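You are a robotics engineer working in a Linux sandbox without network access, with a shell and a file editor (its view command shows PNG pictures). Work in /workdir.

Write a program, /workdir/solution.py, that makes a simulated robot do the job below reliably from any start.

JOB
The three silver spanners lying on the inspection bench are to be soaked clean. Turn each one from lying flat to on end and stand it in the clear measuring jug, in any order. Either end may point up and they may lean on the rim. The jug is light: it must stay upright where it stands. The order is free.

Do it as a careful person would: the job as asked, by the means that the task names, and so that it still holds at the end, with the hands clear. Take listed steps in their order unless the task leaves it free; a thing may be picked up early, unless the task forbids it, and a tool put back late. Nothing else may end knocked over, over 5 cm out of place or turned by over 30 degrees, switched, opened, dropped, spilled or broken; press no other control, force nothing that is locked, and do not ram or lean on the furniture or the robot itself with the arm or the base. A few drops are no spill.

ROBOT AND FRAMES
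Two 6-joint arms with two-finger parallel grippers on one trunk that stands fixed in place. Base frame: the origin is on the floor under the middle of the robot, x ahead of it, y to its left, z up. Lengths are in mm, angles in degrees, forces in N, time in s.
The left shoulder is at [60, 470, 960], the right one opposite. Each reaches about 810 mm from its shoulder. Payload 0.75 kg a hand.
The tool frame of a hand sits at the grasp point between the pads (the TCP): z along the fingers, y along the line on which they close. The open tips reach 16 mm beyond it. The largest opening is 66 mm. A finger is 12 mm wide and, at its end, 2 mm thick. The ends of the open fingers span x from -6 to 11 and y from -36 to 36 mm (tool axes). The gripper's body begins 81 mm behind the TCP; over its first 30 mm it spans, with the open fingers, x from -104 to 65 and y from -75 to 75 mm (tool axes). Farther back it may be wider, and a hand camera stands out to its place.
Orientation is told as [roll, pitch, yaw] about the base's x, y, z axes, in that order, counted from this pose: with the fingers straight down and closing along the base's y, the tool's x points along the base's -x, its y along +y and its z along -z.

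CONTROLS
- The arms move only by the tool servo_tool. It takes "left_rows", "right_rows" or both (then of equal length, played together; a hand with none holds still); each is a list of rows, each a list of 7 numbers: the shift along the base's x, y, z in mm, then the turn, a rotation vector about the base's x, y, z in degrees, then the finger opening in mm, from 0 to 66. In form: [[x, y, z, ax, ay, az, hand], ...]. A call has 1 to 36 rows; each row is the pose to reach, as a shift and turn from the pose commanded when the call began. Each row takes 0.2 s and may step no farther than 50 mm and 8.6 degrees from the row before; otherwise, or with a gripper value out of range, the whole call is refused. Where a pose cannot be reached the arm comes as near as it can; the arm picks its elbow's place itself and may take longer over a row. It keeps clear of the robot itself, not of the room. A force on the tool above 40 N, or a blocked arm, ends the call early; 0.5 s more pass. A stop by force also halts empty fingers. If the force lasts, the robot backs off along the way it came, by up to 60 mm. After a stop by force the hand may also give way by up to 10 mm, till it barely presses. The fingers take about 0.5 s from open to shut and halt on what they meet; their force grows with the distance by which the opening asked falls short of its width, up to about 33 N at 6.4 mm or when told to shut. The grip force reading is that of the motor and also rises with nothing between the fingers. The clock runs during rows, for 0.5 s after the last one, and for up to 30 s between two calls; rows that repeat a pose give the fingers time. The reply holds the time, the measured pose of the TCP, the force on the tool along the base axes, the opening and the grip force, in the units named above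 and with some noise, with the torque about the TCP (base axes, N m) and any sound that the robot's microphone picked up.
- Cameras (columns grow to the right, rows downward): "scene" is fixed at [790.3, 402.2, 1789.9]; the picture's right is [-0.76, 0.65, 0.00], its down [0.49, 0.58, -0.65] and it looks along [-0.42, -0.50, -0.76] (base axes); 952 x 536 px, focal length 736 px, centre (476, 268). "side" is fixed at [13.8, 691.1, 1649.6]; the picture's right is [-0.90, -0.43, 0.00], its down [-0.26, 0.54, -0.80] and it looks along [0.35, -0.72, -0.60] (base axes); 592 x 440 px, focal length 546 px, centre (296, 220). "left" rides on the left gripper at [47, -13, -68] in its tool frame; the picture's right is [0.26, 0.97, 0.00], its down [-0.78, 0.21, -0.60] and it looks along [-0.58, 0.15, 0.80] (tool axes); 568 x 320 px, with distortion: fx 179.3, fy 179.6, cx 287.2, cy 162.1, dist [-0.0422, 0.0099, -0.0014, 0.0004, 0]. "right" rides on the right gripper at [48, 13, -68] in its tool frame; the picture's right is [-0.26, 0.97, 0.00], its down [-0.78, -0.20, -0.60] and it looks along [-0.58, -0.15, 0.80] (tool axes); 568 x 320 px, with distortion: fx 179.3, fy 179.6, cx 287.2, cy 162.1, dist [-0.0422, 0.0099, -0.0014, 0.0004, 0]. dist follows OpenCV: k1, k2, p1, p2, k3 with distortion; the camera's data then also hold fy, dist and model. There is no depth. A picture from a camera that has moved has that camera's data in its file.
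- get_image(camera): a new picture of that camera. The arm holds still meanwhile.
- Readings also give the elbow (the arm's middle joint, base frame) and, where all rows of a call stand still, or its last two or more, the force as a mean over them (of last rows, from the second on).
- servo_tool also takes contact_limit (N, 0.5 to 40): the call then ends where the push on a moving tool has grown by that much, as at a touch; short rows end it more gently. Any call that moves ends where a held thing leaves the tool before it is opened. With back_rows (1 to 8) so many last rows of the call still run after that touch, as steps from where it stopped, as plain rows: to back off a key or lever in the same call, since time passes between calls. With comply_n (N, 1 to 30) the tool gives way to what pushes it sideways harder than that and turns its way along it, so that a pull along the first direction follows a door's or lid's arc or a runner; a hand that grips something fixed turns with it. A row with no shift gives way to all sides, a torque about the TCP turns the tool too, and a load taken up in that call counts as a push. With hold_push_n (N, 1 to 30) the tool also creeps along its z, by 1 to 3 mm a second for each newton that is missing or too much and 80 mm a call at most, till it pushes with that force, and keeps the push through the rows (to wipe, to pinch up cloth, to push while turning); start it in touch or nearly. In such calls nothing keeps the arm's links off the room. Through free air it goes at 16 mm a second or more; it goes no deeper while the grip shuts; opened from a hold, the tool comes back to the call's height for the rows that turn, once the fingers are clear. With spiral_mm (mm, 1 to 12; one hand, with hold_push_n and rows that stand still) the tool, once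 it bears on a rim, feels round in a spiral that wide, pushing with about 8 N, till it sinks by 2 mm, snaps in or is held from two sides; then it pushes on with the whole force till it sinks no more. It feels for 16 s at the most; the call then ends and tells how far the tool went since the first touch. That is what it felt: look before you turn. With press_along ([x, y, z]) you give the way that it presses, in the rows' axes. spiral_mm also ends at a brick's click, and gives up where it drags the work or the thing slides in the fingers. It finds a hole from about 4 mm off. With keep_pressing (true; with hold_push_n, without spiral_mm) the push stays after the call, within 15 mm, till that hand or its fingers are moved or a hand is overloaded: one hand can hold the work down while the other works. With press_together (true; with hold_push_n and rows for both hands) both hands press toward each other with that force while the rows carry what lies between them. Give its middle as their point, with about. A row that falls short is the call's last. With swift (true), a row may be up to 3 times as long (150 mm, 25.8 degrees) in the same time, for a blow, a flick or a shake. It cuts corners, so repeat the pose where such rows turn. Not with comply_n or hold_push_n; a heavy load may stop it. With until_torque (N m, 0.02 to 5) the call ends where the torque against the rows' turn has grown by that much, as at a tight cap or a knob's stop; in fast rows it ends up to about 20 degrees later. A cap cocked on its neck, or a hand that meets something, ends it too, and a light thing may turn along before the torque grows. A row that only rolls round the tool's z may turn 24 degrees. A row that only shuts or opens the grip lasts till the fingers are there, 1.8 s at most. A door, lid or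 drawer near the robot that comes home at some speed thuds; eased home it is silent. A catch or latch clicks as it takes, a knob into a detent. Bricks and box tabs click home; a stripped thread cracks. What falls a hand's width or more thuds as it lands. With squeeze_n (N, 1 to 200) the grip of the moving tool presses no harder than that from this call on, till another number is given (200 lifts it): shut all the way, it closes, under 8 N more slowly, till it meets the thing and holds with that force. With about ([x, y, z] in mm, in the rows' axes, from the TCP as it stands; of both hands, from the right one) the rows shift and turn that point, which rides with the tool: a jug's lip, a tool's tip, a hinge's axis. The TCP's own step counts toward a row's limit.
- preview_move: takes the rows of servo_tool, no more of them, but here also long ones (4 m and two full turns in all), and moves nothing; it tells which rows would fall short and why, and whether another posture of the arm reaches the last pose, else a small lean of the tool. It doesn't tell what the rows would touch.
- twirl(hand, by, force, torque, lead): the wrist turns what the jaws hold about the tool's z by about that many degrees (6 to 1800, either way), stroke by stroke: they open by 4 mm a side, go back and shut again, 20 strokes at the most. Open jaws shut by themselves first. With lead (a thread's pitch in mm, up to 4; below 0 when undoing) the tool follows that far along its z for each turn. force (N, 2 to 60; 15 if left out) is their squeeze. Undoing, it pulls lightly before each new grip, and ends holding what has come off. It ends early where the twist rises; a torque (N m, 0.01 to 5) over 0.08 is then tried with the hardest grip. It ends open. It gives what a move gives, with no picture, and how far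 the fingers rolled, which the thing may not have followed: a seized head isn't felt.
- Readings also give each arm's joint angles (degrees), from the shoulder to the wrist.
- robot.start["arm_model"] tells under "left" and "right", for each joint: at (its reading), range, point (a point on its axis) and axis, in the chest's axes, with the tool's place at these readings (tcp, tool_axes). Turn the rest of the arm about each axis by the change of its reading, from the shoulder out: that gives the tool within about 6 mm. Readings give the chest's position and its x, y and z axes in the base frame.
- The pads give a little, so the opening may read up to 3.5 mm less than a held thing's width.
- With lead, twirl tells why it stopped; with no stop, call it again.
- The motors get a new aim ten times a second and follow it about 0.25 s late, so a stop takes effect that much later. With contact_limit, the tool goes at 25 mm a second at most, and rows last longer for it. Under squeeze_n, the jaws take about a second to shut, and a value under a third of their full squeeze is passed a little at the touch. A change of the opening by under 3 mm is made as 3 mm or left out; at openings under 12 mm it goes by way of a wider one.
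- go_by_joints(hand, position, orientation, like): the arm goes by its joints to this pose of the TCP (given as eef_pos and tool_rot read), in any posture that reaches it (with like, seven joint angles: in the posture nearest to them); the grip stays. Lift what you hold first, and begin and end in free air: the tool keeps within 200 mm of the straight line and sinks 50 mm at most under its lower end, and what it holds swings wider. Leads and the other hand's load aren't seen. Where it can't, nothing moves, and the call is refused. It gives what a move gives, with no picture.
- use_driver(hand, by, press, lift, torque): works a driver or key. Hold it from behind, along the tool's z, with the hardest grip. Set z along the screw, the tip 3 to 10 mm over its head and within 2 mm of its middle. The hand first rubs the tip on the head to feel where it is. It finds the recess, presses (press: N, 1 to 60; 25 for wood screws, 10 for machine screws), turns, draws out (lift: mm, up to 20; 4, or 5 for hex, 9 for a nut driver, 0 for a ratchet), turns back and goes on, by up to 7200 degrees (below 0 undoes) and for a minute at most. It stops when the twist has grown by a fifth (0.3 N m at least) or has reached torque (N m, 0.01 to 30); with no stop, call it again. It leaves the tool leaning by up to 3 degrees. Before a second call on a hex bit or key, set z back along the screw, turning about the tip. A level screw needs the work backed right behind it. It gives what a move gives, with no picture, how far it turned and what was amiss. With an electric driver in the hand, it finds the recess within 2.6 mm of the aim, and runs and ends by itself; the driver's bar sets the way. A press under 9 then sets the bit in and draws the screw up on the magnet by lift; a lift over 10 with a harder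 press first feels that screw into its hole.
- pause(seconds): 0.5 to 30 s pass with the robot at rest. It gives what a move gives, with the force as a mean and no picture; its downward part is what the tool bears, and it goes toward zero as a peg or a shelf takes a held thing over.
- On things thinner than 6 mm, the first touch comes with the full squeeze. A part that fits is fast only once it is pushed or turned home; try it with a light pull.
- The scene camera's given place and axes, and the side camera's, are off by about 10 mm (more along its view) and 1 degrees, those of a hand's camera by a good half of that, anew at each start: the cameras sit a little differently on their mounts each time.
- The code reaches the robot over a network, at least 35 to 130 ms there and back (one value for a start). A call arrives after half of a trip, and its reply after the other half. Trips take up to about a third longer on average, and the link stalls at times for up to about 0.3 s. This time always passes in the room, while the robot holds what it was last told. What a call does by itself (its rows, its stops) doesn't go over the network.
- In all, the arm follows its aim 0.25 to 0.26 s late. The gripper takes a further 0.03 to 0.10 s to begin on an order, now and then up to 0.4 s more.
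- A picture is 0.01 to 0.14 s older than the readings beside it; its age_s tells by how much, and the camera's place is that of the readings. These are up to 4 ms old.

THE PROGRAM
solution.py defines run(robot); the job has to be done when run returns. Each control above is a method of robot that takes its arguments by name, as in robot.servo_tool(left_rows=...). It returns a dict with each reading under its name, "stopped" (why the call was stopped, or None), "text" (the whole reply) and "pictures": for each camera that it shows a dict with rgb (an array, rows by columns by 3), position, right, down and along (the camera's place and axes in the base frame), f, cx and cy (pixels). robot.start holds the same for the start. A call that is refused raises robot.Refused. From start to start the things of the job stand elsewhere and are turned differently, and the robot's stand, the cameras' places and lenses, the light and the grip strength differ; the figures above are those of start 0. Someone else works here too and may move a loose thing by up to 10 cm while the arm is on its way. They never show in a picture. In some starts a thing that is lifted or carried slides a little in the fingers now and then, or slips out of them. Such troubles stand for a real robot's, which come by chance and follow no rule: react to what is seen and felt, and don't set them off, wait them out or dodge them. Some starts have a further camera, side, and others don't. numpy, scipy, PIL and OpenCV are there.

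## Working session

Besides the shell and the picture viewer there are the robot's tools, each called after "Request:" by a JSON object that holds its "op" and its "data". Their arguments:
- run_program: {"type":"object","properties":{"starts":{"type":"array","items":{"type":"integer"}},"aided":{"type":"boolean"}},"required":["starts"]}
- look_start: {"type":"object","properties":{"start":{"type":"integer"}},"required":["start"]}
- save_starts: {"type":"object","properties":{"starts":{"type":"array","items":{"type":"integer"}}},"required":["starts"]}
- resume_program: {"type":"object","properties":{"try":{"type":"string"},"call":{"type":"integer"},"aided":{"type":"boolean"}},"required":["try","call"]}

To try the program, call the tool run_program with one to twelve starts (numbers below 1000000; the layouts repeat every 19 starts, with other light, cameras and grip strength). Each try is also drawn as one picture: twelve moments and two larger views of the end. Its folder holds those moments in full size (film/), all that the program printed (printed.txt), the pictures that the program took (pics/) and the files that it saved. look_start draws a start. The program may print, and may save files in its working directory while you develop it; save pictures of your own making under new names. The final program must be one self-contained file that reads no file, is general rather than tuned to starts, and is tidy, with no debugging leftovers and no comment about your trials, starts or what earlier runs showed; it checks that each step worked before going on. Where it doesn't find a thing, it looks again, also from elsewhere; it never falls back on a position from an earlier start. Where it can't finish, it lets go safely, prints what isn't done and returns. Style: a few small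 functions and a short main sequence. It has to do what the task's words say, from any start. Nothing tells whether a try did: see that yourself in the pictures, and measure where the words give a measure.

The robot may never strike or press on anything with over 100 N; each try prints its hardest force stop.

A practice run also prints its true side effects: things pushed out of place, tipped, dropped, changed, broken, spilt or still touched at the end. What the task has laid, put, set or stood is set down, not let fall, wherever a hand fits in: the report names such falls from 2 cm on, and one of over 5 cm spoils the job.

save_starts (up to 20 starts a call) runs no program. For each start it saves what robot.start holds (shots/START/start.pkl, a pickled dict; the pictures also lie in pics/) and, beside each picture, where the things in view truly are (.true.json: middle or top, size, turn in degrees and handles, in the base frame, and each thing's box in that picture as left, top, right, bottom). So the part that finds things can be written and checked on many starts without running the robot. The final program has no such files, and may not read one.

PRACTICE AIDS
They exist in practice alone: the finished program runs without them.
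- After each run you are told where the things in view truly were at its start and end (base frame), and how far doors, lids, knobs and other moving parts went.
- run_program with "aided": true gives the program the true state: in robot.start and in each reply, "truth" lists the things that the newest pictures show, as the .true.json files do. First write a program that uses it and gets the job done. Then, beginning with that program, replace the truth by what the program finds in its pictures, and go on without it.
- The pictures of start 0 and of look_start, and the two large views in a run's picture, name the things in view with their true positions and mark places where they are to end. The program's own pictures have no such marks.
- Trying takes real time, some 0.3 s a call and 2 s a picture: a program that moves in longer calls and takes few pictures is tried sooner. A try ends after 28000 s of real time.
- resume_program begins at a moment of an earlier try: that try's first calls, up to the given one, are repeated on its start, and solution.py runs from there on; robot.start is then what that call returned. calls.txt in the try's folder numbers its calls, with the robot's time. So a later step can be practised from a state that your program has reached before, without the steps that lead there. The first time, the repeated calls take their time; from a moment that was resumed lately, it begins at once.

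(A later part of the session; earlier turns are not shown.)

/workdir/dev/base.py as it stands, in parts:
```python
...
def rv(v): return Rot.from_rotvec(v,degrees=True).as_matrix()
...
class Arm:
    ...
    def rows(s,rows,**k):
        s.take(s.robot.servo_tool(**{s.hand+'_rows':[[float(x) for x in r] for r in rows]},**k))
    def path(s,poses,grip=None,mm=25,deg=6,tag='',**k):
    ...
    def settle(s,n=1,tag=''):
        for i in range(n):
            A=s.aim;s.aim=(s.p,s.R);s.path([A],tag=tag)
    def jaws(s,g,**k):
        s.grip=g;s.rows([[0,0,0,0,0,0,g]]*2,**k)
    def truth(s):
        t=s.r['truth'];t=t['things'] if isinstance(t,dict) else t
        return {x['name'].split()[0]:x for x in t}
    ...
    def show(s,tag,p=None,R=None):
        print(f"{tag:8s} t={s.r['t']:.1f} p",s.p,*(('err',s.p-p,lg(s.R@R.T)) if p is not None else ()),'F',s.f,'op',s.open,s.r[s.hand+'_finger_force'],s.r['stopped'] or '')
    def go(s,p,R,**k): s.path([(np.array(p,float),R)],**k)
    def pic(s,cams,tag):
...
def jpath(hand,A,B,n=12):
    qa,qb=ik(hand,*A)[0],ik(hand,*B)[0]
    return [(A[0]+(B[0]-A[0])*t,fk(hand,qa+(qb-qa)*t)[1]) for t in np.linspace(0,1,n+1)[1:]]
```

View /workdir/pics/sheet_a.png

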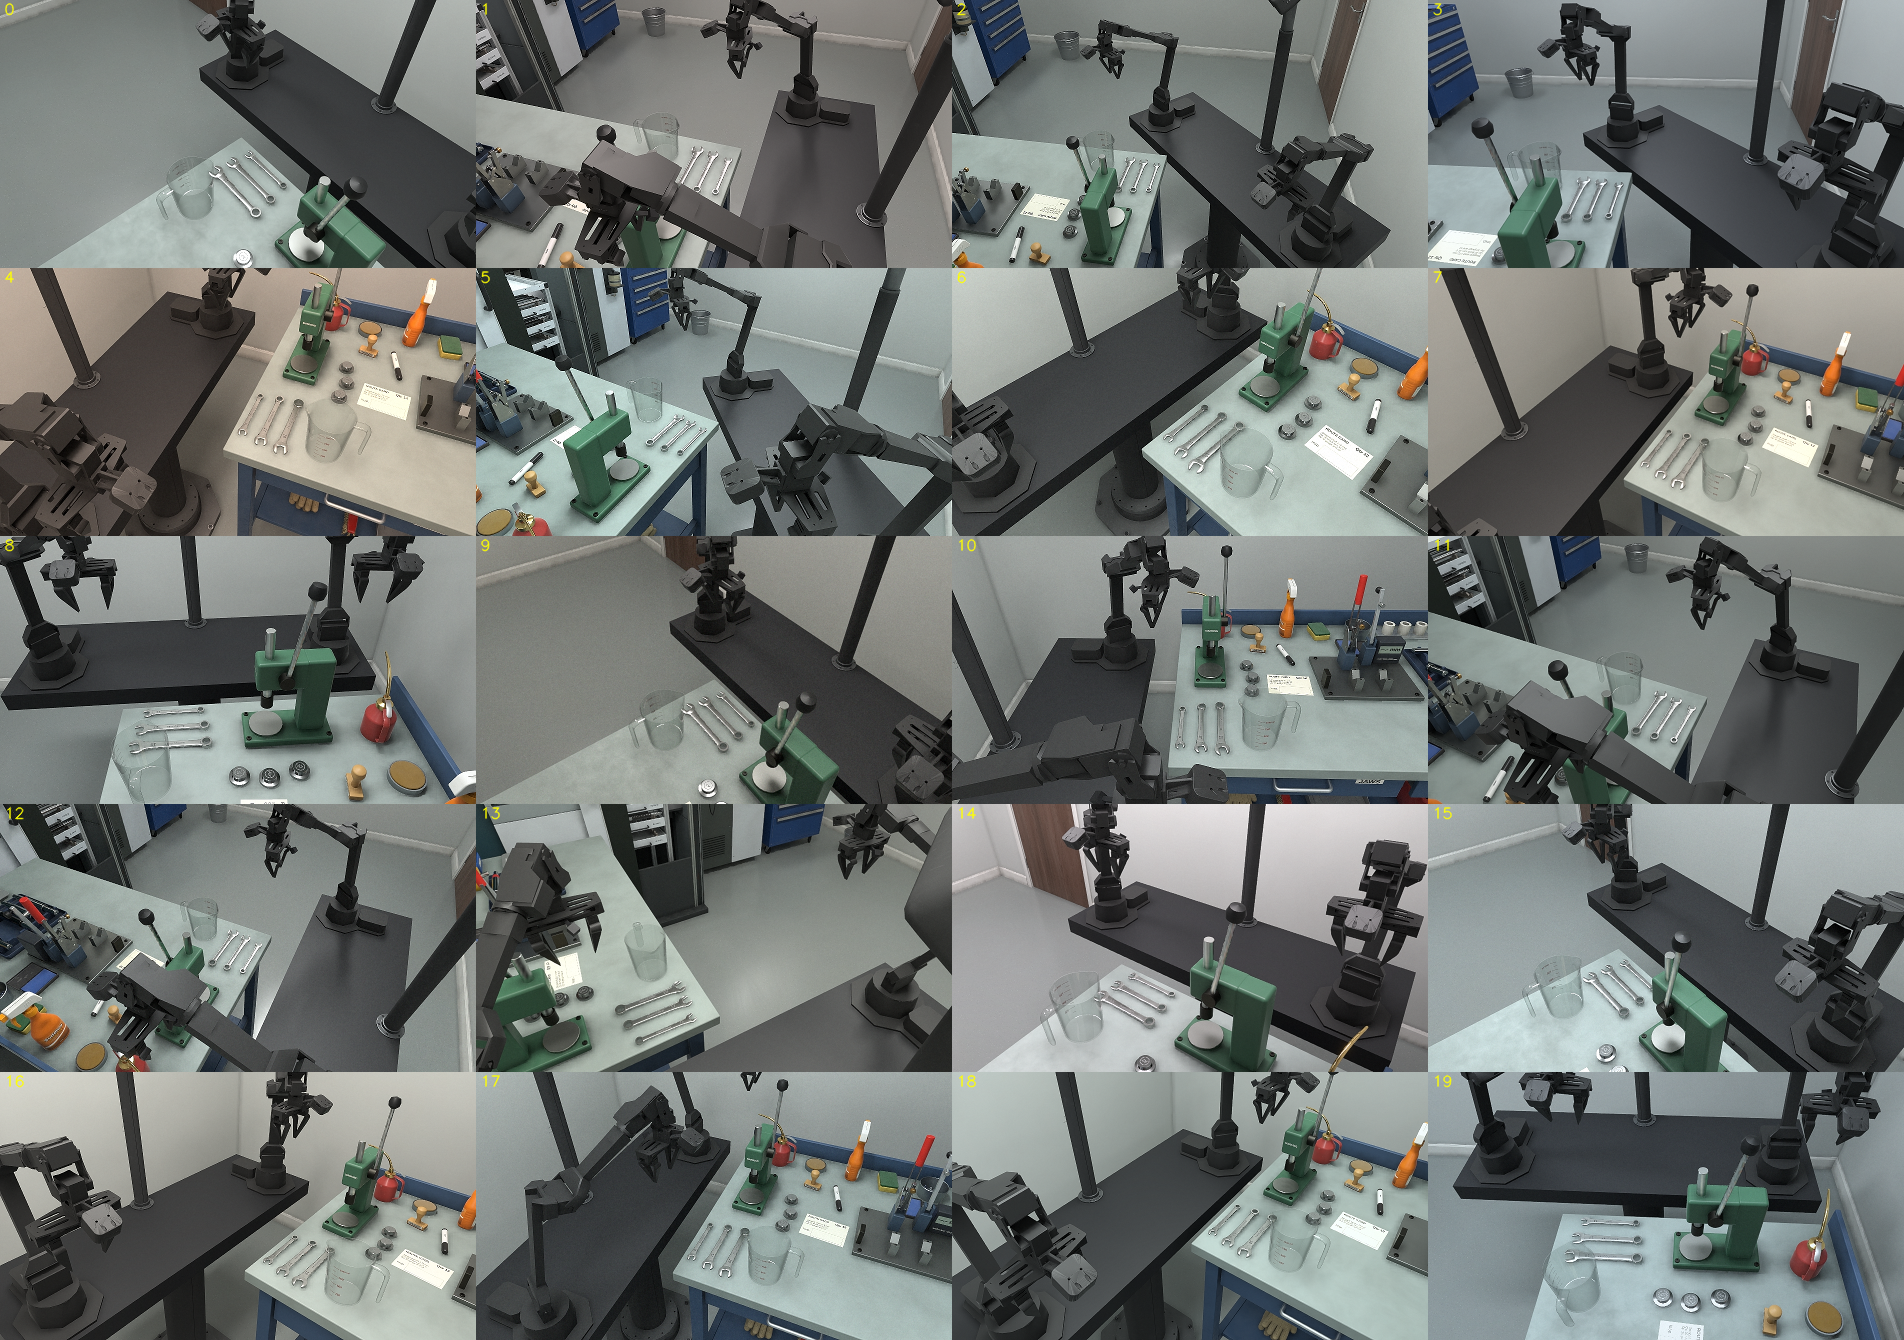

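View /workdir/runs/007_start9/film.png

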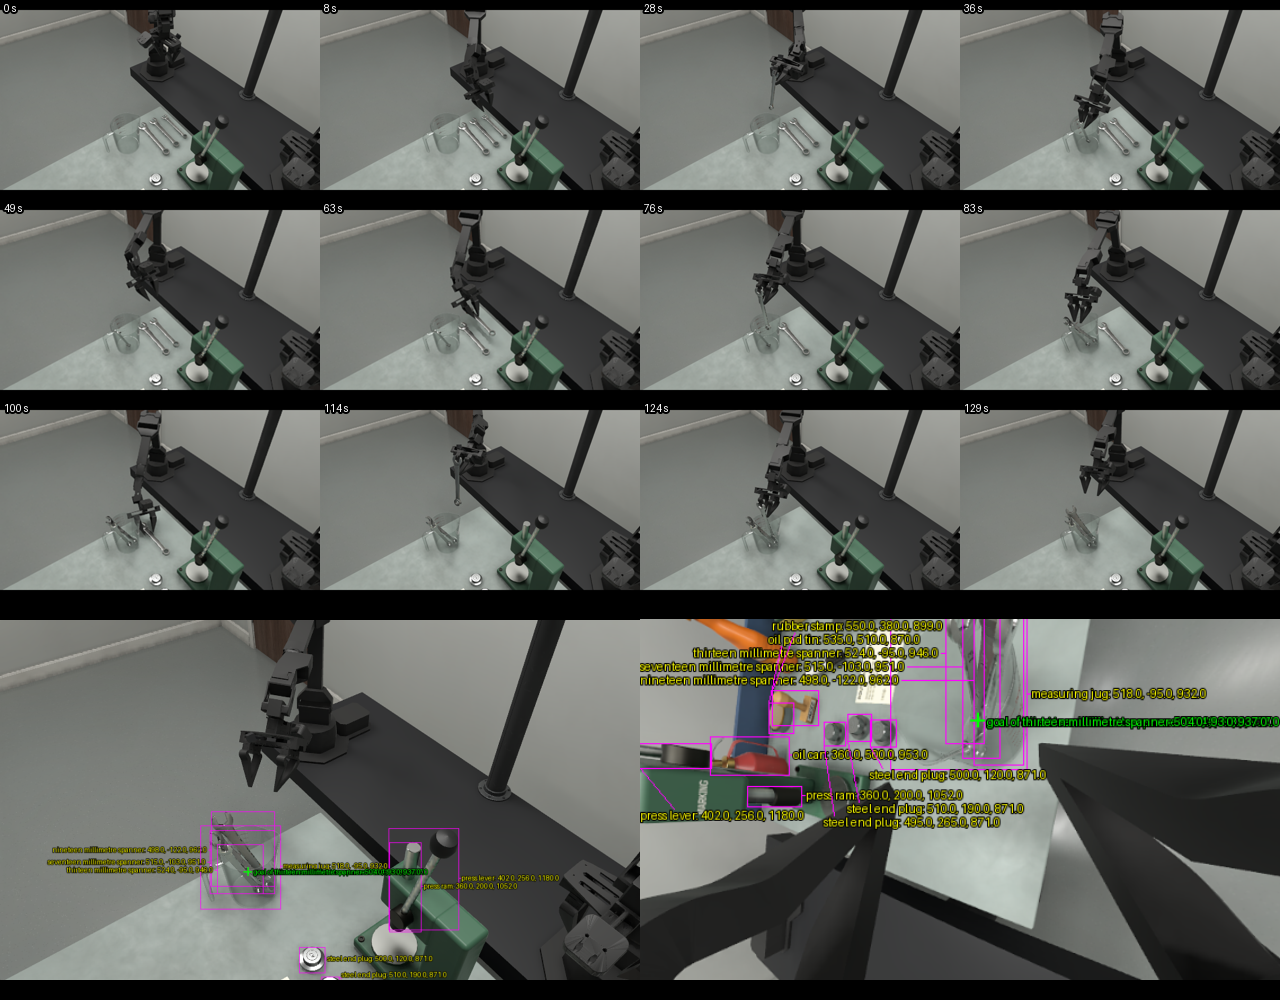

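```bash
cd /workdir && cat dev/e3.py dev/e5.py; tail -n 30 runs/006_start9/printed.txt | cut -c1-220; cat runs/008_start9/out.txt | tail -n 34 | cut -c1-200
```

```text
def run(robot):
    H='right'
    a=Arm(robot,H)
    T=a.pic(['side','scene'],'start')
    home={k:np.array(T[k]['centre']) for k in('seventeen','thirteen')}
    a.show=lambda *x:None
    for name,al,off in [(n,al,off) for n in('seventeen','thirteen') for al in(0,25) for off in(-50,-30,0,20,35)]:
        line=f'{name[:5]} al{al} off{off}';al=np.radians(al)
        T.update(a.truth())
        S=T[name];L=S['size'][0];y=np.radians(S['yaw']);u=np.array([np.cos(y),np.sin(y),0]);c=np.array(S['handles'][0])
        if c[2]<850 or np.linalg.norm(c-home[name])>60:print('gone');continue
        g=c+u*off
        z=-u*np.sin(al)-Z*np.cos(al);x=u*np.cos(al)-Z*np.sin(al);R=np.c_[x,np.cross(z,x),z]
        p=g-z*11-x*2.5
        a.path(jpath(H,a.aim,(p+Z*50,R),4)+[(p+Z*22,R)],grip=40);a.settle(1);a.go(p-Z*6,R,mm=5);zt=a.p[2]
        a.jaws(0);p=a.aim[0]
        def rep():
            S=a.truth().get(name)
            return f" | op {a.open} {a.R.T@(np.array(S['centre'])-a.p)} t{S['tilt']} z{a.p[2]:.0f}"+(' STOP' if a.r['stopped'] else '') if S else ' | ?'
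        line+=rep()
        a.go(p+Z*100,R,mm=8);line+=rep()
        if a.open>3:
            a.go(p+Z*14+(home[name]-c)*[1,1,0],R,mm=10);line+=f' | {a.open}'
        a.jaws(40);a.go(a.aim[0]+Z*40,R);print(line)
import sys,builtins
OUT=open('out.txt','w')
def print(*a): builtins.print(*a,file=OUT,flush=True)
def run(robot):
    H='right'
    a=Arm(robot,H)
    T=a.pic(['side','scene'],'start')
    home={k:np.array(T[k]['centre']) for k in('seventeen','thirteen')}
    a.show=lambda *x:None
    C=[(n,al,off) for n in('seventeen','thirteen') for al in(0,12,25,45) for off in(-50,0,20,38)]
    np.random.default_rng(1).shuffle(C)
    for name,al,off in C:
        line=f'{name[:5]} al{al:02d} off{off:+03d}'
        T.update(a.truth())
        S=T[name];c=np.array(S['handles'][0]);Q=rv([0,0,S['yaw']])
        if c[2]<850 or np.linalg.norm(c-home[name])>80:print('gone');continue
        R=Q@rv([0,al,0])@rv([180,0,0]);p=c+Q@[off,0,-5]-R@[7 if al else 2.5,0,16]
        a.path(jpath(H,a.aim,(p+Z*50,R),4)+[(p+Z*28,R)],grip=36);a.aim=(a.p,a.R);a.go(p+Z*8,R,mm=6)
        zs=[a.p[2]]
        for i in range(14):
            a.go(a.aim[0]-Z*3,R);zs.append(a.p[2])
            if i>0 and zs[-3]-zs[-1]<1.6:break
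        a.go(a.aim[0]+Z*5,R);w=(17 if name[0]=='s' else 13)+off*.04
        a.jaws(w+7);line+=' STOP1' if a.r['stopped'] else ''
        a.go(a.aim[0]-Z*7,R);a.jaws(0)
        if a.r['stopped']:line+=' STOP2';a.jaws(0)
        p=a.aim[0]
        def rep():
            S=a.truth().get(name)
            return f" | op {a.open} t{S['tilt']} z{a.p[2]-860:.1f}"+(' OUT' if a.r['stopped'] else '') if S else ' | ?'
        line+=f' touch {zs[-1]-860:.1f}'+rep()
        a.go(p+Z*140,R,mm=10);line+=rep()
        if a.open>3:
            Rn=rv([0,0,(-S['yaw'])%180-90])@R
            a.go(p+Z*14+(home[name]-c)*[1,1,0],Rn,mm=12);line+=f' | {a.open}'
        a.jaws(36);a.go(a.aim[0]+Z*40,R);print(line)
seven al0 off-50 | op 16.0 [51.7  1.   8.5] t1 z874 | op 16.0 [53.2  1.   9.5] t2 z951 | 16.0
seven al0 off-30 | op 16.6 [33.1  0.7  8.9] t1 z874 | op 16.6 [33.6 -0.1  9.1] t1 z954 | 16.6
seven al0 off0 | op 0.0 [ 2.2  1.3 15.9] t1 z881 | op 0.0 [ 0.3 -0.7 90.2] t1 z955
seven al0 off20 | op 18.2 [-17.2  -1.   12.9] t1 z878 | op 18.0 [-17.2  -0.6  13.3] t2 z951 | 18.0
seven al0 off35 | op 19.1 [-32.8  -0.8  13.1] t1 z878 | op 18.9 [-30.7  -0.8  23.8] t15 z953 | 18.9
seven al25 off-50 | op 16.0 [ 46.1  -0.8 -10.5] t1 z876 | op 16.0 [46.8 -0.2 -8.4] t3 z939 | 16.0
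seven al25 off-30 | op 16.4 [30.7 -1.7 -2.1] t1 z876 | op 16.4 [31.7 -0.8 -1.3] t2 z946 | 16.4
seven al25 off0 | op 16.9 [ 3.2 -2.8 11.3] t1 z876 | op 16.9 [ 4.1 -2.4 11.1] t2 z948 | 16.9
seven al25 off20 | op 18.0 [-16.2  -3.3  20.8] t2 z876 | op 17.8 [-16.2  -3.   19.3] t4 z946 | 17.8
seven al25 off35 | op 19.1 [-30.2  -3.7  27.6] t1 z877 | op 18.9 [-30.5  -2.4  25.1] t2 z945 | 18.9
thirt al0 off-50 | op 11.9 [51.6  2.3  9.1] t1 z874 | op 11.9 [52.   1.6  9.6] t3 z941 | 11.9
thirt al0 off-30 | op 12.2 [32.4  0.1 10. ] t1 z874 | op 12.2 [32.4  0.7  9.8] t2 z954 | 12.2
thirt al0 off0 | op 12.8 [ 2.3 -0.7 12.9] t1 z877 | op 12.8 [ 3.4  0.3 13.2] t2 z953 | 12.8
thirt al0 off20 | op 13.5 [-18.6  -1.2  10.5] t1 z874 | op 13.5 [-17.5  -0.5  10.6] t2 z951 | 13.5
thirt al0 off35 | op 14.2 [-31.9  -1.5  10.6] t1 z874 | op 14.0 [-31.4  -1.5   9.4] t2 z952 | 14.0
thirt al25 off-50 | op 11.9 [48.8 -0.8 -9.8] t1 z877 | op 11.9 [50.4 -0.1 -8.8] t2 z943 | 11.9
thirt al25 off-30 | op 12.1 [30.2 -2.  -0.2] t1 z877 | op 12.1 [31.5 -1.2 -0. ] t2 z946 | 12.1
thirt al25 off0 | op 12.8 [ 2.9 -3.2 13.3] t1 z877 | op 12.6 [ 3.6 -2.9 12.6] t2 z947 | 12.6
thirt al25 off20 | op 13.3 [-14.2  -4.8  22.3] t4 z878 | op 13.3 [-14.7  -3.9  20. ] t5 z946 | 13.3
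thirt al25 off35 | op 14.4 [-28.8  -4.6  29.8] t1 z878 | op 14.2 [-29.4  -3.6  27.1] t2 z948 | 14.0
thirt al25 off+20 touch 16.4 | op 13.3 t1 z15.8 | op 13.1 t2 z126.9 | 13.3
thirt al45 off-50 touch 13.1 | op 11.7 t1 z12.4 | op 11.7 t2 z119.9 | 11.7
seven al12 off+38 touch 15.9 | op 19.1 t1 z15.6 | op 18.7 t4 z121.5 | 18.9
seven al00 off+00 touch 14.6 | op 17.1 t1 z14.1 | op 17.1 t2 z120.9 | 17.1
seven al00 off+38 touch 18.5 | op 19.3 t1 z16.1 | op 19.1 t5 z133.0 | 19.1
thirt al45 off+00 touch 12.2 | op 12.6 t1 z11.7 | op 12.6 t3 z121.2 | 12.6
seven al25 off+38 touch 16.1 | op 19.1 t2 z15.9 | op 19.1 t5 z123.2 | 19.1
thirt al00 off+00 touch 14.2 | op 12.8 t1 z13.8 | op 12.8 t3 z122.6 | 12.8
thirt al12 off+38 touch 24.3 | op 0.0 t1 z21.5 | op 0.0 t1 z141.1
thirt al12 off+00 touch 15.8 | op 12.6 t1 z15.5 | op 12.6 t3 z122.0 | 12.6
thirt al00 off-50 touch 13.9 | op 11.9 t1 z13.3 | op 11.9 t2 z123.3 | 11.9
thirt al45 off+20 touch 12.3 | op 13.1 t2 z11.6 | op 13.1 t5 z122.4 | 13.1
thirt al12 off-50 touch 15.7 | op 11.9 t1 z15.2 | op 11.9 t3 z118.6 | 11.9
thirt al25 off-50 touch 26.2 | op 0.0 t1 z23.3 | op 0.0 t1 z140.4
seven al45 off+38 touch 12.7 | op 19.1 t1 z11.8 | op 18.9 t3 z121.6 | 18.9
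seven al00 off+20 touch 14.5 | op 18.2 t1 z14.4 | op 18.0 t2 z120.1 | 18.0
thirt al25 off+00 touch 22.8 | op 0.0 t1 z22.5 | op 0.0 t1 z131.8
seven al45 off-50 touch 12.9 | op 16.0 t1 z12.3 | op 16.0 t3 z116.5 | 16.0
seven al25 off+20 touch 16.0 | op 17.6 t1 z15.6 | op 17.6 t3 z121.2 | 17.6
seven al12 off-50 touch 15.8 | op 16.0 t1 z15.4 | op 16.0 t2 z120.6 | 16.0
seven al12 off+00 touch 16.1 | op 16.9 t1 z15.7 | op 16.9 t2 z127.5 | 16.9
seven al25 off-50 touch 16.2 | op 16.0 t1 z15.6 | op 16.0 t3 z117.9 | 16.0
seven al00 off-50 touch 14.2 | op 16.0 t1 z13.8 | op 16.0 t0 z141.1 | 16.0
seven al25 off+00 touch 29.0 | op 0.0 t1 z26.9 | op 0.0 t1 z144.3
seven al45 off+20 touch 12.2 | op 17.8 t1 z11.8 | op 17.6 t3 z118.7 | 17.6
thirt al00 off+20 touch 14.7 | op 13.3 t1 z14.6 | op 13.3 t3 z126.5 | 13.3
thirt al12 off+20 touch 16.1 | op 13.3 t1 z15.9 | op 13.3 t3 z123.9 | 13.3
seven al45 off+00 touch 12.2 | op 16.9 t1 z11.7 | op 16.9 t2 z118.2 | 16.9
thirt al25 off+38 touch 16.6 | op 14.2 t1 z16.2 | op 14.0 t2 z128.1 | 14.0
seven al12 off+20 touch 15.8 | op 17.8 t1 z15.6 | op 17.8 t2 z121.6 | 17.8
thirt al00 off+38 touch 14.6 | op 14.9 t1 z14.5 | op 14.9 t3 z122.1 | 14.9
thirt al45 off+38 touch 12.4 | op 14.2 t1 z11.7 | op 14.0 t2 z126.3 | 14.0
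```

```bash
cd /workdir && grep -n "hold_push\|contact_limit\|squeeze" dev/*.py | cut -c1-220; grep -h "touch\|push" runs/004_start0/printed.txt runs/005_start0/printed.txt | cut -c1-250 | head
```

```text
touch    t=11.7 p [379.4 -47.8 878.2] F [ 9.2 10.7 16.2] op 40.3 0.7 
touch    t=39.7 p [381.3 -79.  878.1] F [5.1 7.5 7.1] op 40.0 0.1 
touch    t=67.5 p [386. -19. 878.] F [11.1 13.8 19. ] op 40.6 0.6 
touch    t=93.7 p [385.4 -85.6 882.8] F [ 7.   3.2 16.7] op 40.6 1.3 
touch    t=120.6 p [384.1 -32.7 882.8] F [ 8.2  2.8 18.5] op 40.6 2.1 
touch    t=147.7 p [319.7 -88.3 878.2] F [ 4.7  5.3 16.3] op 40.6 1.0 
touch    t=174.0 p [321.2 -13.2 882.4] F [ 4.   2.7 14.5] op 40.0 1.3 
touch    t=202.6 p [379.7  -0.6 878.5] F [14.6 21.8 10.4] op 40.0 0.5 
touch    t=242.7 p [379.6  -8.3 883.1] F [ 4.9  1.8 15.7] op 40.6 2.2 
touch    t=282.4 p [317.4  -4.8 883.1] F [ 3.4  1.5 12.9] op 40.0 0.8 
```

```bash
cd /workdir && cat > dev/e6.py <<'E'
import sys,builtins
OUT=open('out.txt','w')
def print(*a): builtins.print(*a,file=OUT,flush=True)
def run(robot):
    H='right'
    a=Arm(robot,H)
    T=a.pic(['side','scene'],'start')
    home={k:np.array(T[k]['centre']) for k in('seventeen','thirteen')}
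    C=[('seventeen',0,30,f) for f in(1,2,4,6)]+[('thirteen',10,35,f) for f in(1,2,4,6)]+[(n,al,o,3) for n,o in(('seventeen',-87.7),('thirteen',-77)) for al in(12,30,30)]
    for name,al,off,f in C:
        print('==',name,al,off,f)
        T.update(a.truth())
        S=T[name];c=np.array(S['handles'][0]);Q=rv([0,0,S['yaw']])
        if c[2]<850 or np.linalg.norm(c-home[name])>80:print('gone');continue
        R=Q@rv([0,al,0])@rv([180,0,0]);p=c+Q@[off,0,-5]-R@[7 if al else 2.5,0,16]
        a.path(jpath(H,a.aim,(p+Z*50,R),4)+[(p+Z*28,R)],grip=44);a.aim=(a.p,a.R);a.go(p+Z*12,R,mm=6,tag='low')
        a.rows([[0,0,0,0,0,0,44]]*15,hold_push_n=f,press_along=[0,0,-1]);a.show('push',p,R)
        if f==2:print(a.r['text'][:600])
        a.rows([[0,0,0,0,0,0,44]]*5+[[0,0,0,0,0,0,0]]*5,hold_push_n=f,press_along=[0,0,-1]);a.show('shut',p,R)
        def rep():
            S=a.truth().get(name)
            print(f"      | op {a.open} {a.R.T@(np.array(S['centre'])-a.p)} t{S['tilt']} z{a.p[2]-860:.1f}"+(' OUT' if a.r['stopped'] else '') if S else ' | ?')
        rep();a.jaws(0);a.show('still',p,R);a.aim=(a.p,R);p=a.p
        for h in(50,100):
            a.go(p+Z*h,R,mm=10,tag='lift');rep()
        if a.open>3:
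            Rn=rv([0,0,(-S['yaw'])%180-90])@R
            a.go(p+Z*4+(home[name]-c)*[1,1,0],Rn,mm=12)
        a.jaws(44);a.go(a.aim[0]+Z*40,R);a.settle()
E
cat dev/base.py dev/e6.py > solution.py
```

```text
(no output)
```

Request:
{"op": "run_program", "data": {"starts": [9], "aided": true}}

```text
start 9: the program ran to its end; ended at 274 s after 154 calls; force stops 0; side effects: none; picture: runs/009_start9/film.png
truly, at the start (base frame, mm): nineteen millimetre spanner middle [390.0, -50.0, 865.0], turned -90.0 degrees; measuring jug middle [515.0, -90.0, 932.0], turned 0.0 degrees; seventeen millimetre spanner middle [330.0, -50.0, 865.0], turned -90.0 degrees; thirteen millimetre spanner middle [270.0, -50.0, 864.0], turned -90.0 degrees; press lever middle [402.0, 256.0, 1180.0], turned to -0.0 degrees (shut 0.0, open 100.0); oil can middle [360.0, 500.0, 953.0], turned -15.0 degrees; press ram middle [360.0, 200.0, 1052.0], slid to -0.0 (shut 0.0, open 60.0); oil pad tin middle [535.0, 510.0, 870.0], turned -90.0 degrees; rubber stamp middle [550.0, 380.0, 899.0], turned -10.0 degrees; degreaser spray bottle trigger middle [680.0, 551.0, 1040.0], turned to -0.0 degrees (shut 0.0, open 20.0); steel end plug middle [495.0, 265.0, 871.0], turned 50.0 degrees
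truly, at the end (base frame, mm): nineteen millimetre spanner middle [390.0, -50.0, 865.0], turned -90.0 degrees; measuring jug middle [515.0, -90.0, 932.0], turned 0.0 degrees; seventeen millimetre spanner middle [332.0, -49.0, 865.0], turned -91.0 degrees; thirteen millimetre spanner middle [271.0, -50.0, 864.0], turned -92.0 degrees; press ram middle [360.0, 200.0, 1052.0], slid to -0.0 (shut 0.0, open 60.0); press lever middle [402.0, 256.0, 1180.0], turned to -0.0 degrees (shut 0.0, open 100.0); steel end plug middle [500.0, 120.0, 871.0], turned -90.0 degrees; steel end plug middle [510.0, 190.0, 871.0], turned -20.0 degrees; oil can middle [360.0, 500.0, 953.0], turned -15.0 degrees; steel end plug middle [495.0, 265.0, 871.0], turned 50.0 degrees; route card middle [635.0, 165.0, 860.0], turned -4.0 degrees; oil pad tin middle [535.0, 510.0, 870.0], turned -90.0 degrees; rubber stamp middle [550.0, 380.0, 899.0], turned -10.0 degrees; degreaser spray bottle trigger middle [680.0, 551.0, 1040.0], turned to -0.0 degrees (shut 0.0, open 20.0)
truly, parts that move: press lever turns from 0 (shut) to 100 (open) degrees: -0 at the start, -0 to -0 on the way, -0 at the end; press ram slides from 0 (shut) to 60 (open) mm: -0 at the start, -0 to -0 on the way, -0 at the end; degreaser spray bottle trigger turns from 0 (shut) to 20 (open) degrees: -0 at the start, -0 to -0 on the way, -0 at the end
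```

```bash
cd /workdir && cat $(ls -d runs/*_start9 | tail -1)/out.txt | cut -c1-260 | head -90
```

```text
== seventeen 0 30 1
low      t=5.6 p [330.6 -79.5 885.5] err [ 1.6 -1.  -2.5] [-0.1  0.4  0.1] F [2.2 0.4 6.1] op 43.9 0.0 
push     t=9.2 p [330.8 -79.2 881.5] err [ 1.8 -0.7  5.5] [-0.1  0.4  0.1] F [2.3 1.3 5.8] op 43.9 0.0 
shut     t=11.9 p [331.2 -79.2 880.3] err [ 2.2 -0.7  4.3] [-0.   0.2  0.1] F [-1.2 -3.7  4. ] op 0.0 22.6 
      | op 0.0 [-29.2   4.1  15.3] t1 z20.3
still    t=12.9 p [331.2 -79.2 880.3] err [ 2.2 -0.7  4.3] [-0.   0.2  0.1] F [3.1 2.9 9.5] op 0.0 22.4 
lift     t=14.5 p [328.  -82.8 907.8] err [ -3.2  -3.6 -22.5] [-2.   1.7  0.2] F [ 0.9  1.  -8.3] op 0.0 22.4 
      | op 0.0 [-34.3   0.6  41.7] t1 z47.8
lift     t=16.1 p [329.6 -79.9 958. ] err [ -1.6  -0.7 -22.3] [-2.   1.7  0.3] F [ 1.6  1.1 -8.4] op 0.0 22.5 
      | op 0.0 [-33.1   0.7  92. ] t1 z98.0
== seventeen 0 30 2
low      t=22.5 p [323.7 -80.2 887. ] err [-1.3 -1.7 -1. ] [-0.1 -0.1  0. ] F [-0.8 -2.   5. ] op 43.6 0.1 
push     t=26.1 p [324.4 -79.2 874.9] err [-0.6 -0.7 -1.1] [-0.  -0.2 -0. ] F [2.4 1.7 7.8] op 43.6 0.2 
t: 26.1
left_eef_pos: [300.9, 470.2, 1191.4]
left_tool_rot: [0.1, 0.3, -0.2]
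left_ft_force: [0.0, 1.2, 0.5]
left_mean force: [0.25, 0.15, 0.06]
left_moment: [-0.02, 0.01, -0.04]
left_opening: 66.1
left_finger_force: 0.1
left_joint angles: [0.0, -16.9, 0.0, 81.9, -0.1, 115.3, -0.2]
left_elbow: [30.0, 470.0, 1263.8]
right_eef_pos: [324.4, -79.2, 874.9]
right_tool_rot: [-0.2, 0.0, 88.0]
right_ft_force: [2.4, 1.7, 7.8]
right_mean force: [1.07, 1.57, 6.07]
right_moment: [-0.34, 0.18, -0.06]
right_opening: 43.6
right_finger_force: 0.2
right_joint angles: [56.0, 28.7, 0.0, 84.8, -0.2, 66.4, -32.0]
ri
shut     t=28.9 p [324.8 -79.4 874.7] err [-0.2 -0.9 -1.3] [-0.  -0.3  0.1] F [6.  7.8 7.2] op 18.7 30.7 
      | op 18.7 [-29.5  -1.2   9.7] t1 z14.7
still    t=29.9 p [324.8 -79.4 874.7] err [-0.2 -0.9 -1.3] [-0.  -0.3  0.1] F [5.  6.3 6.5] op 18.7 31.2 
lift     t=31.4 p [321.8 -83.3 902.1] err [ -3.   -3.9 -22.6] [-2.4  1.3  0.1] F [ 1.5 -0.2 -9.5] op 18.7 30.9 
      | op 18.7 [-28.8  -0.5   9.9] t2 z42.1
lift     t=33.0 p [323.1 -80.8 951.5] err [ -1.7  -1.4 -23.2] [-2.4  1.3  0.1] F [  1.6   1.3 -10.2] op 18.7 31.1 
      | op 18.7 [-29.3  -0.2  10.3] t2 z91.5
== seventeen 0 30 4
low      t=41.6 p [328.4 -76.8 897.5] err [ 1.4 -0.3  9.5] [ 1.3 -1.1  0.2] F [2.5 1.7 5.8] op 43.7 0.1 
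push     t=45.2 p [328.3 -77.1 874.8] err [ 1.3 -0.6 -1.2] [ 1.2 -1.1 -0.1] F [-4.1 -7.5  5.9] op 43.4 0.1 
shut     t=48.0 p [330.8 -76.9 874.5] err [ 3.8 -0.4 -1.5] [ 1.4 -1.6  0.2] F [ 2.1  0.8 10.1] op 18.7 31.2 
      | op 18.7 [-28.7  -1.   10.2] t1 z14.5
still    t=49.0 p [330.8 -76.9 874.5] err [ 3.8 -0.4 -1.5] [ 1.4 -1.6  0.2] F [2.7 0.6 9.7] op 18.7 31.5 
lift     t=50.5 p [325.4 -82.  896.2] err [ -5.4  -5.1 -28.3] [-1.3  0.7  0.1] F [ 0.5  0.7 -9.1] op 18.7 31.2 
      | op 18.7 [-28.2  -0.8  10.6] t3 z36.2
lift     t=52.1 p [327.1 -79.2 945.8] err [ -3.7  -2.3 -28.7] [-1.3  0.7  0.1] F [  1.1   1.9 -10. ] op 18.7 31.7 
      | op 18.7 [-28.4  -0.1  10.2] t3 z85.8
== seventeen 0 30 6
low      t=60.8 p [330.5 -75.7 898.6] err [ 1.   0.8 10.6] [ 1.2 -0.8  0.1] F [2.  1.  6.2] op 43.7 0.0 
push     t=64.3 p [330.  -76.1 874.8] err [ 0.5  0.4 -1.2] [ 1.3 -1.  -0.2] F [-1.9 -1.9  8.2] op 43.4 0.0 
shut     t=67.7 p [332.  -76.3 874.7] err [ 2.5  0.2 -1.3] [ 1.2 -1.3  0.1] F [-1.6 -4.9  9.3] op 18.7 30.7 
      | op 18.7 [-27.1  -0.3  10.3] t1 z14.7
still    t=68.7 p [332.  -76.2 874.7] err [ 2.5  0.3 -1.3] [ 1.2 -1.3  0.1] F [-1.2 -4.7  9.1] op 18.7 31.2 
lift     t=70.3 p [327.6 -80.2 895.4] err [ -4.4  -4.  -29.3] [-1.6  0.6 -0. ] F [  1.6   0.3 -10.3] op 18.5 30.8 
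      | op 18.5 [-27.5  -1.   10.6] t3 z35.4
lift     t=71.8 p [328.5 -77.3 945. ] err [ -3.5  -1.1 -29.7] [-1.5  0.7 -0. ] F [ 0.6  2.2 -8.8] op 18.5 30.3 
      | op 18.5 [-26.6  -0.2  10.3] t3 z85.0
== thirteen 10 35 1
low      t=80.5 p [269.9 -80.6 900.2] err [ 0.9  1.3 12.2] [ 1.1 -0.9 -0.3] F [1.8 1.6 7.6] op 43.6 0.0 
push     t=84.1 p [269.7 -80.6 895.3] err [ 0.7  1.3 19.3] [ 1.1 -1.  -0.1] F [0.9 0.5 6. ] op 43.6 0.1 
shut     t=86.8 p [269.3 -81.  890.9] err [ 0.3  0.9 14.9] [ 1.2 -1.1 -0. ] F [1.5 1.6 7. ] op 0.0 24.0 
      | op 0.0 [-25.2  -0.2  32.4] t1 z30.9
still    t=87.8 p [269.2 -81.1 890.6] err [ 0.2  0.8 14.6] [ 1.2 -1.   0. ] F [ 1.7 -0.3  5.9] op 0.0 24.4 
lift     t=89.4 p [266.  -82.9 921.2] err [ -3.2  -1.8 -19.4] [-0.8  0.5  0.3] F [ 0.3  1.3 -8.6] op 0.0 24.3 
      | op 0.0 [-23.3  -4.7  61.7] t1 z61.2
lift     t=91.0 p [267.  -80.7 971.3] err [ -2.2   0.4 -19.3] [-0.8  0.5  0.4] F [ 0.3  1.3 -8.5] op 0.0 24.1 
      | op 0.0 [-13.1  -4.1 110.8] t1 z111.3
== thirteen 10 35 2
low      t=98.2 p [269.5 -82.3 888. ] err [ 0.5 -0.4  0. ] [-0.  -0.2 -0.2] F [-0.6  3.   5.7] op 43.9 0.1 
push     t=101.8 p [269.8 -82.8 876.8] err [ 0.8 -0.9  0.8] [-0.  -0.2 -0.3] F [0.9 2.1 7. ] op 43.9 0.0 
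t: 101.8
left_eef_pos: [300.8, 470.2, 1191.5]
left_tool_rot: [0.1, 0.3, -0.1]
left_ft_force: [0.9, -0.3, -0.1]
left_mean force: [0.03, 0.04, -0.03]
left_moment: [0.0, 0.04, -0.02]
left_opening: 66.1
left_finger_force: 0.1
left_joint angles: [0.1, -16.9, 0.0, 81.9, -0.1, 115.3, -0.2]
left_elbow: [30.0, 470.0, 1263.8]
right_eef_pos: [269.8, -82.8, 876.8]
right_tool_rot: [-0.2, -10.0, 89.7]
right_ft_force: [0.9, 2.1, 7.0]
right_mean force: [0.56, 1.91, 6.25]
right_moment: [-0.35, 0.14, 0.09]
right_opening: 43.9
right_finger_force: 0.0
right_joint angles: [59.4, 18.4, 0.0, 102.1, 6.2, 51.0, -33.9]
```

```bash
cd /workdir && grep -E "^==|^push|^shut|\| op" runs/009_start9/out.txt | cut -c1-150 | tail -n 48
```

```text
== thirteen 10 35 4
push     t=121.8 p [272.5 -80.3 876. ] err [0.6 0.6 0. ] [ 0.8 -0.8 -0.3] F [-0.1 -1.9 10. ] op 43.9 0.0 
shut     t=125.1 p [272.9 -79.4 875.7] err [ 1.   1.5 -0.3] [ 1.1 -0.7 -0. ] F [-2.7 -4.2  6.4] op 13.9 31.2 
      | op 13.9 [-28.6  -1.8  17.6] t1 z15.7
      | op 13.9 [-28.3  -1.8  16.4] t2 z42.1
      | op 13.9 [-28.7  -1.6  16.8] t2 z92.4
== thirteen 10 35 6
push     t=141.5 p [270.9 -80.4 876.4] err [1.  0.5 0.4] [ 1.3 -0.7 -0.2] F [ 0.3 -0.7 13.8] op 43.6 0.1 
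shut     t=144.9 p [273.1 -80.4 875.7] err [ 3.2  0.5 -0.3] [ 1.3 -1.1 -0.2] F [-0.9 -5.4 10.4] op 14.0 31.2 
      | op 14.0 [-28.6  -2.5  17.7] t1 z15.7
      | op 14.0 [-29.5  -2.   16.5] t2 z41.9
      | op 14.0 [-28.3  -1.2  17. ] t2 z91.5
== seventeen 12 -87.7 3
push     t=162.1 p [331.4  40.4 875.8] err [-0.2  0.2 -1.3] [ 0.3 -0.2 -0.2] F [ 4.6  5.8 13.4] op 43.6 0.0 
shut     t=165.1 p [331.3  40.7 875.7] err [-0.3  0.5 -1.4] [ 0.5 -0.1  0.5] F [-1.3 -1.9  6.7] op 23.9 30.7 
      | op 23.9 [90.9  1.5 -9.2] t1 z15.7
      | op 23.9 [91.1  1.6 -7.4] t3 z41.5
      | op 23.9 [92.4  1.9 -7. ] t3 z86.4
== seventeen 30 -87.7 3
push     t=181.5 p [332.   36.6 876.1] err [ 2.   1.9 -1.3] [ 2.5 -0.8 -0.1] F [ 2.7  3.5 11.7] op 43.6 0.0 
shut     t=185.1 p [333.1  36.2 876. ] err [ 3.1  1.5 -1.4] [ 2.5 -0.8 -0.1] F [-1.1 -1.1  8.2] op 23.9 30.8 
      | op 23.9 [ 78.7   0.1 -37.1] t1 z16.0
      | op 23.9 [ 79.9   0.8 -36.2] t3 z29.7
      | op 23.9 [ 79.9   0.4 -36.6] t3 z80.2
== seventeen 30 -87.7 3
push     t=201.7 p [335.6  35.9 876. ] err [ 0.6  1.2 -1.4] [ 1.8 -1.3 -0. ] F [ 2.2 -0.1 12.5] op 43.6 0.0 
shut     t=205.0 p [336.6  36.4 875.6] err [ 1.6  1.7 -1.8] [ 2.  -1.4 -0.2] F [-0.9 -3.5  7.4] op 23.9 31.5 
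      | op 23.9 [ 78.1  -0.5 -36.3] t1 z15.6
      | op 23.9 [ 80.2   0.6 -35.2] t3 z30.6
      | op 23.9 [ 79.7  -0.2 -35.1] t3 z80.5
== thirteen 12 -77 3
push     t=222.0 p [275.5  31.2 875.6] err [ 0.7  0.7 -0.5] [-0.  -0.4 -0.3] F [ 1.8  2.4 14.6] op 43.6 0.0 
shut     t=225.3 p [275.3  31.5 875.7] err [ 0.5  1.  -0.4] [ 0.1 -0.4 -0.2] F [ 5.4 10.  10.5] op 18.0 31.1 
      | op 18.0 [81.3  2.3 -5.5] t2 z15.7
      | op 18.0 [81.   1.7 -5.9] t4 z36.4
      | op 18.0 [81.7  2.3 -5.6] t4 z86.6
== thirteen 30 -77 3
push     t=242.2 p [271.8  25.4 876.4] err [1.2 0.4 0. ] [ 1.7 -1.   0.1] F [-5.4 -8.5  4.7] op 43.7 0.2 
shut     t=245.0 p [276.7  24.6 875.9] err [ 6.1 -0.4 -0.5] [ 2.  -1.3 -0.2] F [-0.1 -3.5  9.3] op 18.2 30.8 
      | op 18.2 [ 70.5   2.  -30.1] t1 z15.9
      | op 18.2 [ 70.5   1.5 -30.5] t3 z34.5
      | op 18.2 [ 71.7   2.3 -30.9] t3 z83.6
== thirteen 30 -77 3
push     t=261.6 p [274.1  25.8 876.8] err [0.2 1.8 0.4] [ 1.3 -1.  -0.1] F [-3.2 -7.4  5.6] op 43.7 0.1 
shut     t=264.4 p [276.2  25.8 876.4] err [2.3 1.8 0. ] [ 1.6 -0.9 -0.1] F [3.  1.  7.6] op 18.0 30.8 
      | op 18.0 [ 72.    0.2 -29.7] t1 z16.4
      | op 18.0 [ 72.1   0.1 -29.8] t4 z36.1
      | op 18.0 [ 72.    0.5 -30.2] t4 z85.7
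```

```bash
cd /workdir && cat > dev/e7.py <<'E'
import sys,builtins
OUT=open('out.txt','w')
def print(*a): builtins.print(*a,file=OUT,flush=True)
def run(robot):
    H='right'
    a=Arm(robot,H);a.show=lambda *x:None
    T=a.pic(['side','scene'],'start')
    home={k:np.array(T[k]['centre']) for k in('nineteen','seventeen','thirteen')}
    C=[(n,al,e) for n in home for al in(42,) for e in(6,10,14,18,22,26,30,35,42,50)]
    for name,al,e in C:
        T.update(a.truth())
        S=T[name];c=np.array(S['handles'][0]);Q=rv([0,0,S['yaw']]);off=S['size'][0]/2-e
        line=f'{name[:5]} al{al:02d} e{e:02d}'
        if c[2]<850 or np.linalg.norm(c-home[name])>80:print('gone');continue
        R=Q@rv([0,al,0])@rv([180,0,0]);p=c+Q@[off,2,-5]-R@[7,0,16]
        a.path(jpath(H,a.aim,(p+Z*60,R),4)+[(p+Z*34,R)],grip=62);a.aim=(a.p,a.R);a.go(p+Z*12,R,mm=6)
        if e==18:a.pic(['right'],'low')
        a.rows([[0,0,0,0,0,0,62]]*14+[[0,0,0,0,0,0,0]]*5,hold_push_n=3.5,press_along=[0,0,-1])
        def rep():
            S=a.truth().get(name)
            return f" | op {a.open} t{S['tilt']} z{a.p[2]-860:.1f}"+(' OUT' if a.r['stopped'] else '') if S else ' | ?'
        S=a.truth().get(name,S);line+=f" e={S['size'][0]/2-(a.p+a.R@[7,0,16]-S['centre'])@Q[:,0]:.0f} F{a.r['right_finger_force']} yaw{S['yaw']}"
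        line+=rep();a.aim=(a.p,R);p=a.p
        a.go(p+Z*150,R,mm=12);line+=rep()
        if e==18:a.pic(['right'],'up')
        if a.open>3:
            Rn=rv([0,0,(-S['yaw'])%180-90])@R
            a.go(home[name]+Rn@R.T@(p-S['handles'][0])+Z*2,Rn,mm=12);line+=rep()
        a.jaws(62);a.go(a.aim[0]+Z*50,R);a.settle();print(line)
E
cat dev/base.py dev/e7.py > solution.py
```

```text
(no output)
```

Request:
{"op": "run_program", "data": {"starts": [9,12], "aided": true}}

```text
start 9: the program ran to its end; ended at 531 s after 248 calls; force stops 7, the hardest at 48 N; side effects: jug was pushed out of place; picture: runs/010_start9/film.png
truly, at the start (base frame, mm): nineteen millimetre spanner middle [390.0, -50.0, 865.0], turned -90.0 degrees; measuring jug middle [515.0, -90.0, 932.0], turned 0.0 degrees; seventeen millimetre spanner middle [330.0, -50.0, 865.0], turned -90.0 degrees; thirteen millimetre spanner middle [270.0, -50.0, 864.0], turned -90.0 degrees; press lever middle [402.0, 256.0, 1180.0], turned to -0.0 degrees (shut 0.0, open 100.0); oil can middle [360.0, 500.0, 953.0], turned -15.0 degrees; press ram middle [360.0, 200.0, 1052.0], slid to -0.0 (shut 0.0, open 60.0); oil pad tin middle [535.0, 510.0, 870.0], turned -90.0 degrees; rubber stamp middle [550.0, 380.0, 899.0], turned -10.0 degrees; degreaser spray bottle trigger middle [680.0, 551.0, 1040.0], turned to -0.0 degrees (shut 0.0, open 20.0); steel end plug middle [495.0, 265.0, 871.0], turned 50.0 degrees
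truly, at the end (base frame, mm): nineteen millimetre spanner middle [433.0, -43.0, 865.0], turned -81.0 degrees; measuring jug middle [552.0, -53.0, 932.0], turned 11.0 degrees; seventeen millimetre spanner middle [374.0, 6.0, 865.0], turned -77.0 degrees; thirteen millimetre spanner middle [320.0, 2.0, 864.0], turned -68.0 degrees; press lever middle [402.0, 256.0, 1180.0], turned to -0.0 degrees (shut 0.0, open 100.0); oil can middle [360.0, 500.0, 953.0], turned -15.0 degrees; press ram middle [360.0, 200.0, 1052.0], slid to -0.0 (shut 0.0, open 60.0); steel end plug middle [500.0, 120.0, 871.0], turned -90.0 degrees; steel end plug middle [510.0, 190.0, 871.0], turned -20.0 degrees; oil pad tin middle [535.0, 510.0, 870.0], turned -90.0 degrees; rubber stamp middle [550.0, 380.0, 899.0], turned -10.0 degrees; degreaser spray bottle trigger middle [680.0, 551.0, 1040.0], turned to -0.0 degrees (shut 0.0, open 20.0); steel end plug middle [495.0, 265.0, 871.0], turned 50.0 degrees
truly, parts that move: press lever turns from 0 (shut) to 100 (open) degrees: -0 at the start, -0 to -0 on the way, -0 at the end; press ram slides from 0 (shut) to 60 (open) mm: -0 at the start, -0 to -0 on the way, -0 at the end; degreaser spray bottle trigger turns from 0 (shut) to 20 (open) degrees: -0 at the start, -0 to -0 on the way, -0 at the end

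start 12: the program ran to its end; ended at 544 s after 248 calls; force stops 0; side effects: none; picture: runs/010_start12/film.png
truly, at the start (base frame, mm): nineteen millimetre spanner middle [440.0, -50.0, 865.0], turned -90.0 degrees; measuring jug middle [565.0, -90.0, 932.0], turned 0.0 degrees; seventeen millimetre spanner middle [380.0, -50.0, 865.0], turned -90.0 degrees; thirteen millimetre spanner middle [320.0, -50.0, 864.0], turned -90.0 degrees; press lever middle [452.0, 256.0, 1180.0], turned to -0.0 degrees (shut 0.0, open 100.0); oil can middle [410.0, 500.0, 953.0], turned -15.0 degrees; press ram middle [410.0, 200.0, 1052.0], slid to -0.0 (shut 0.0, open 60.0); oil pad tin middle [585.0, 510.0, 870.0], turned -90.0 degrees; rubber stamp middle [600.0, 380.0, 899.0], turned -10.0 degrees
truly, at the end (base frame, mm): nineteen millimetre spanner middle [450.0, -59.0, 865.0], turned -79.0 degrees; measuring jug middle [579.0, -84.0, 932.0], turned 7.0 degrees; seventeen millimetre spanner middle [403.0, 13.0, 865.0], turned -94.0 degrees; thirteen millimetre spanner middle [343.0, -10.0, 864.0], turned -100.0 degrees; press lever middle [452.0, 256.0, 1180.0], turned to -0.0 degrees (shut 0.0, open 100.0); oil can middle [410.0, 500.0, 953.0], turned -15.0 degrees; steel end plug middle [550.0, 120.0, 871.0], turned -90.0 degrees; press ram middle [410.0, 200.0, 1052.0], slid to -0.0 (shut 0.0, open 60.0); steel end plug middle [560.0, 190.0, 871.0], turned -20.0 degrees; jaw drawer middle [678.0, -7.0, 723.0], slid to 0.0 (shut 0.0, open 380.0); steel end plug middle [545.0, 265.0, 871.0], turned 50.0 degrees; oil pad tin middle [585.0, 510.0, 870.0], turned -90.0 degrees; rubber stamp middle [600.0, 380.0, 899.0], turned -10.0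 degrees
truly, parts that move: press lever turns from 0 (shut) to 100 (open) degrees: -0 at the start, -0 to -0 on the way, -0 at the end; press ram slides from 0 (shut) to 60 (open) mm: -0 at the start, -0 to -0 on the way, -0 at the end; jaw drawer slides from 0 (shut) to 380 (open) mm: 0 at the start, 0 to 0 on the way, 0 at the end
```

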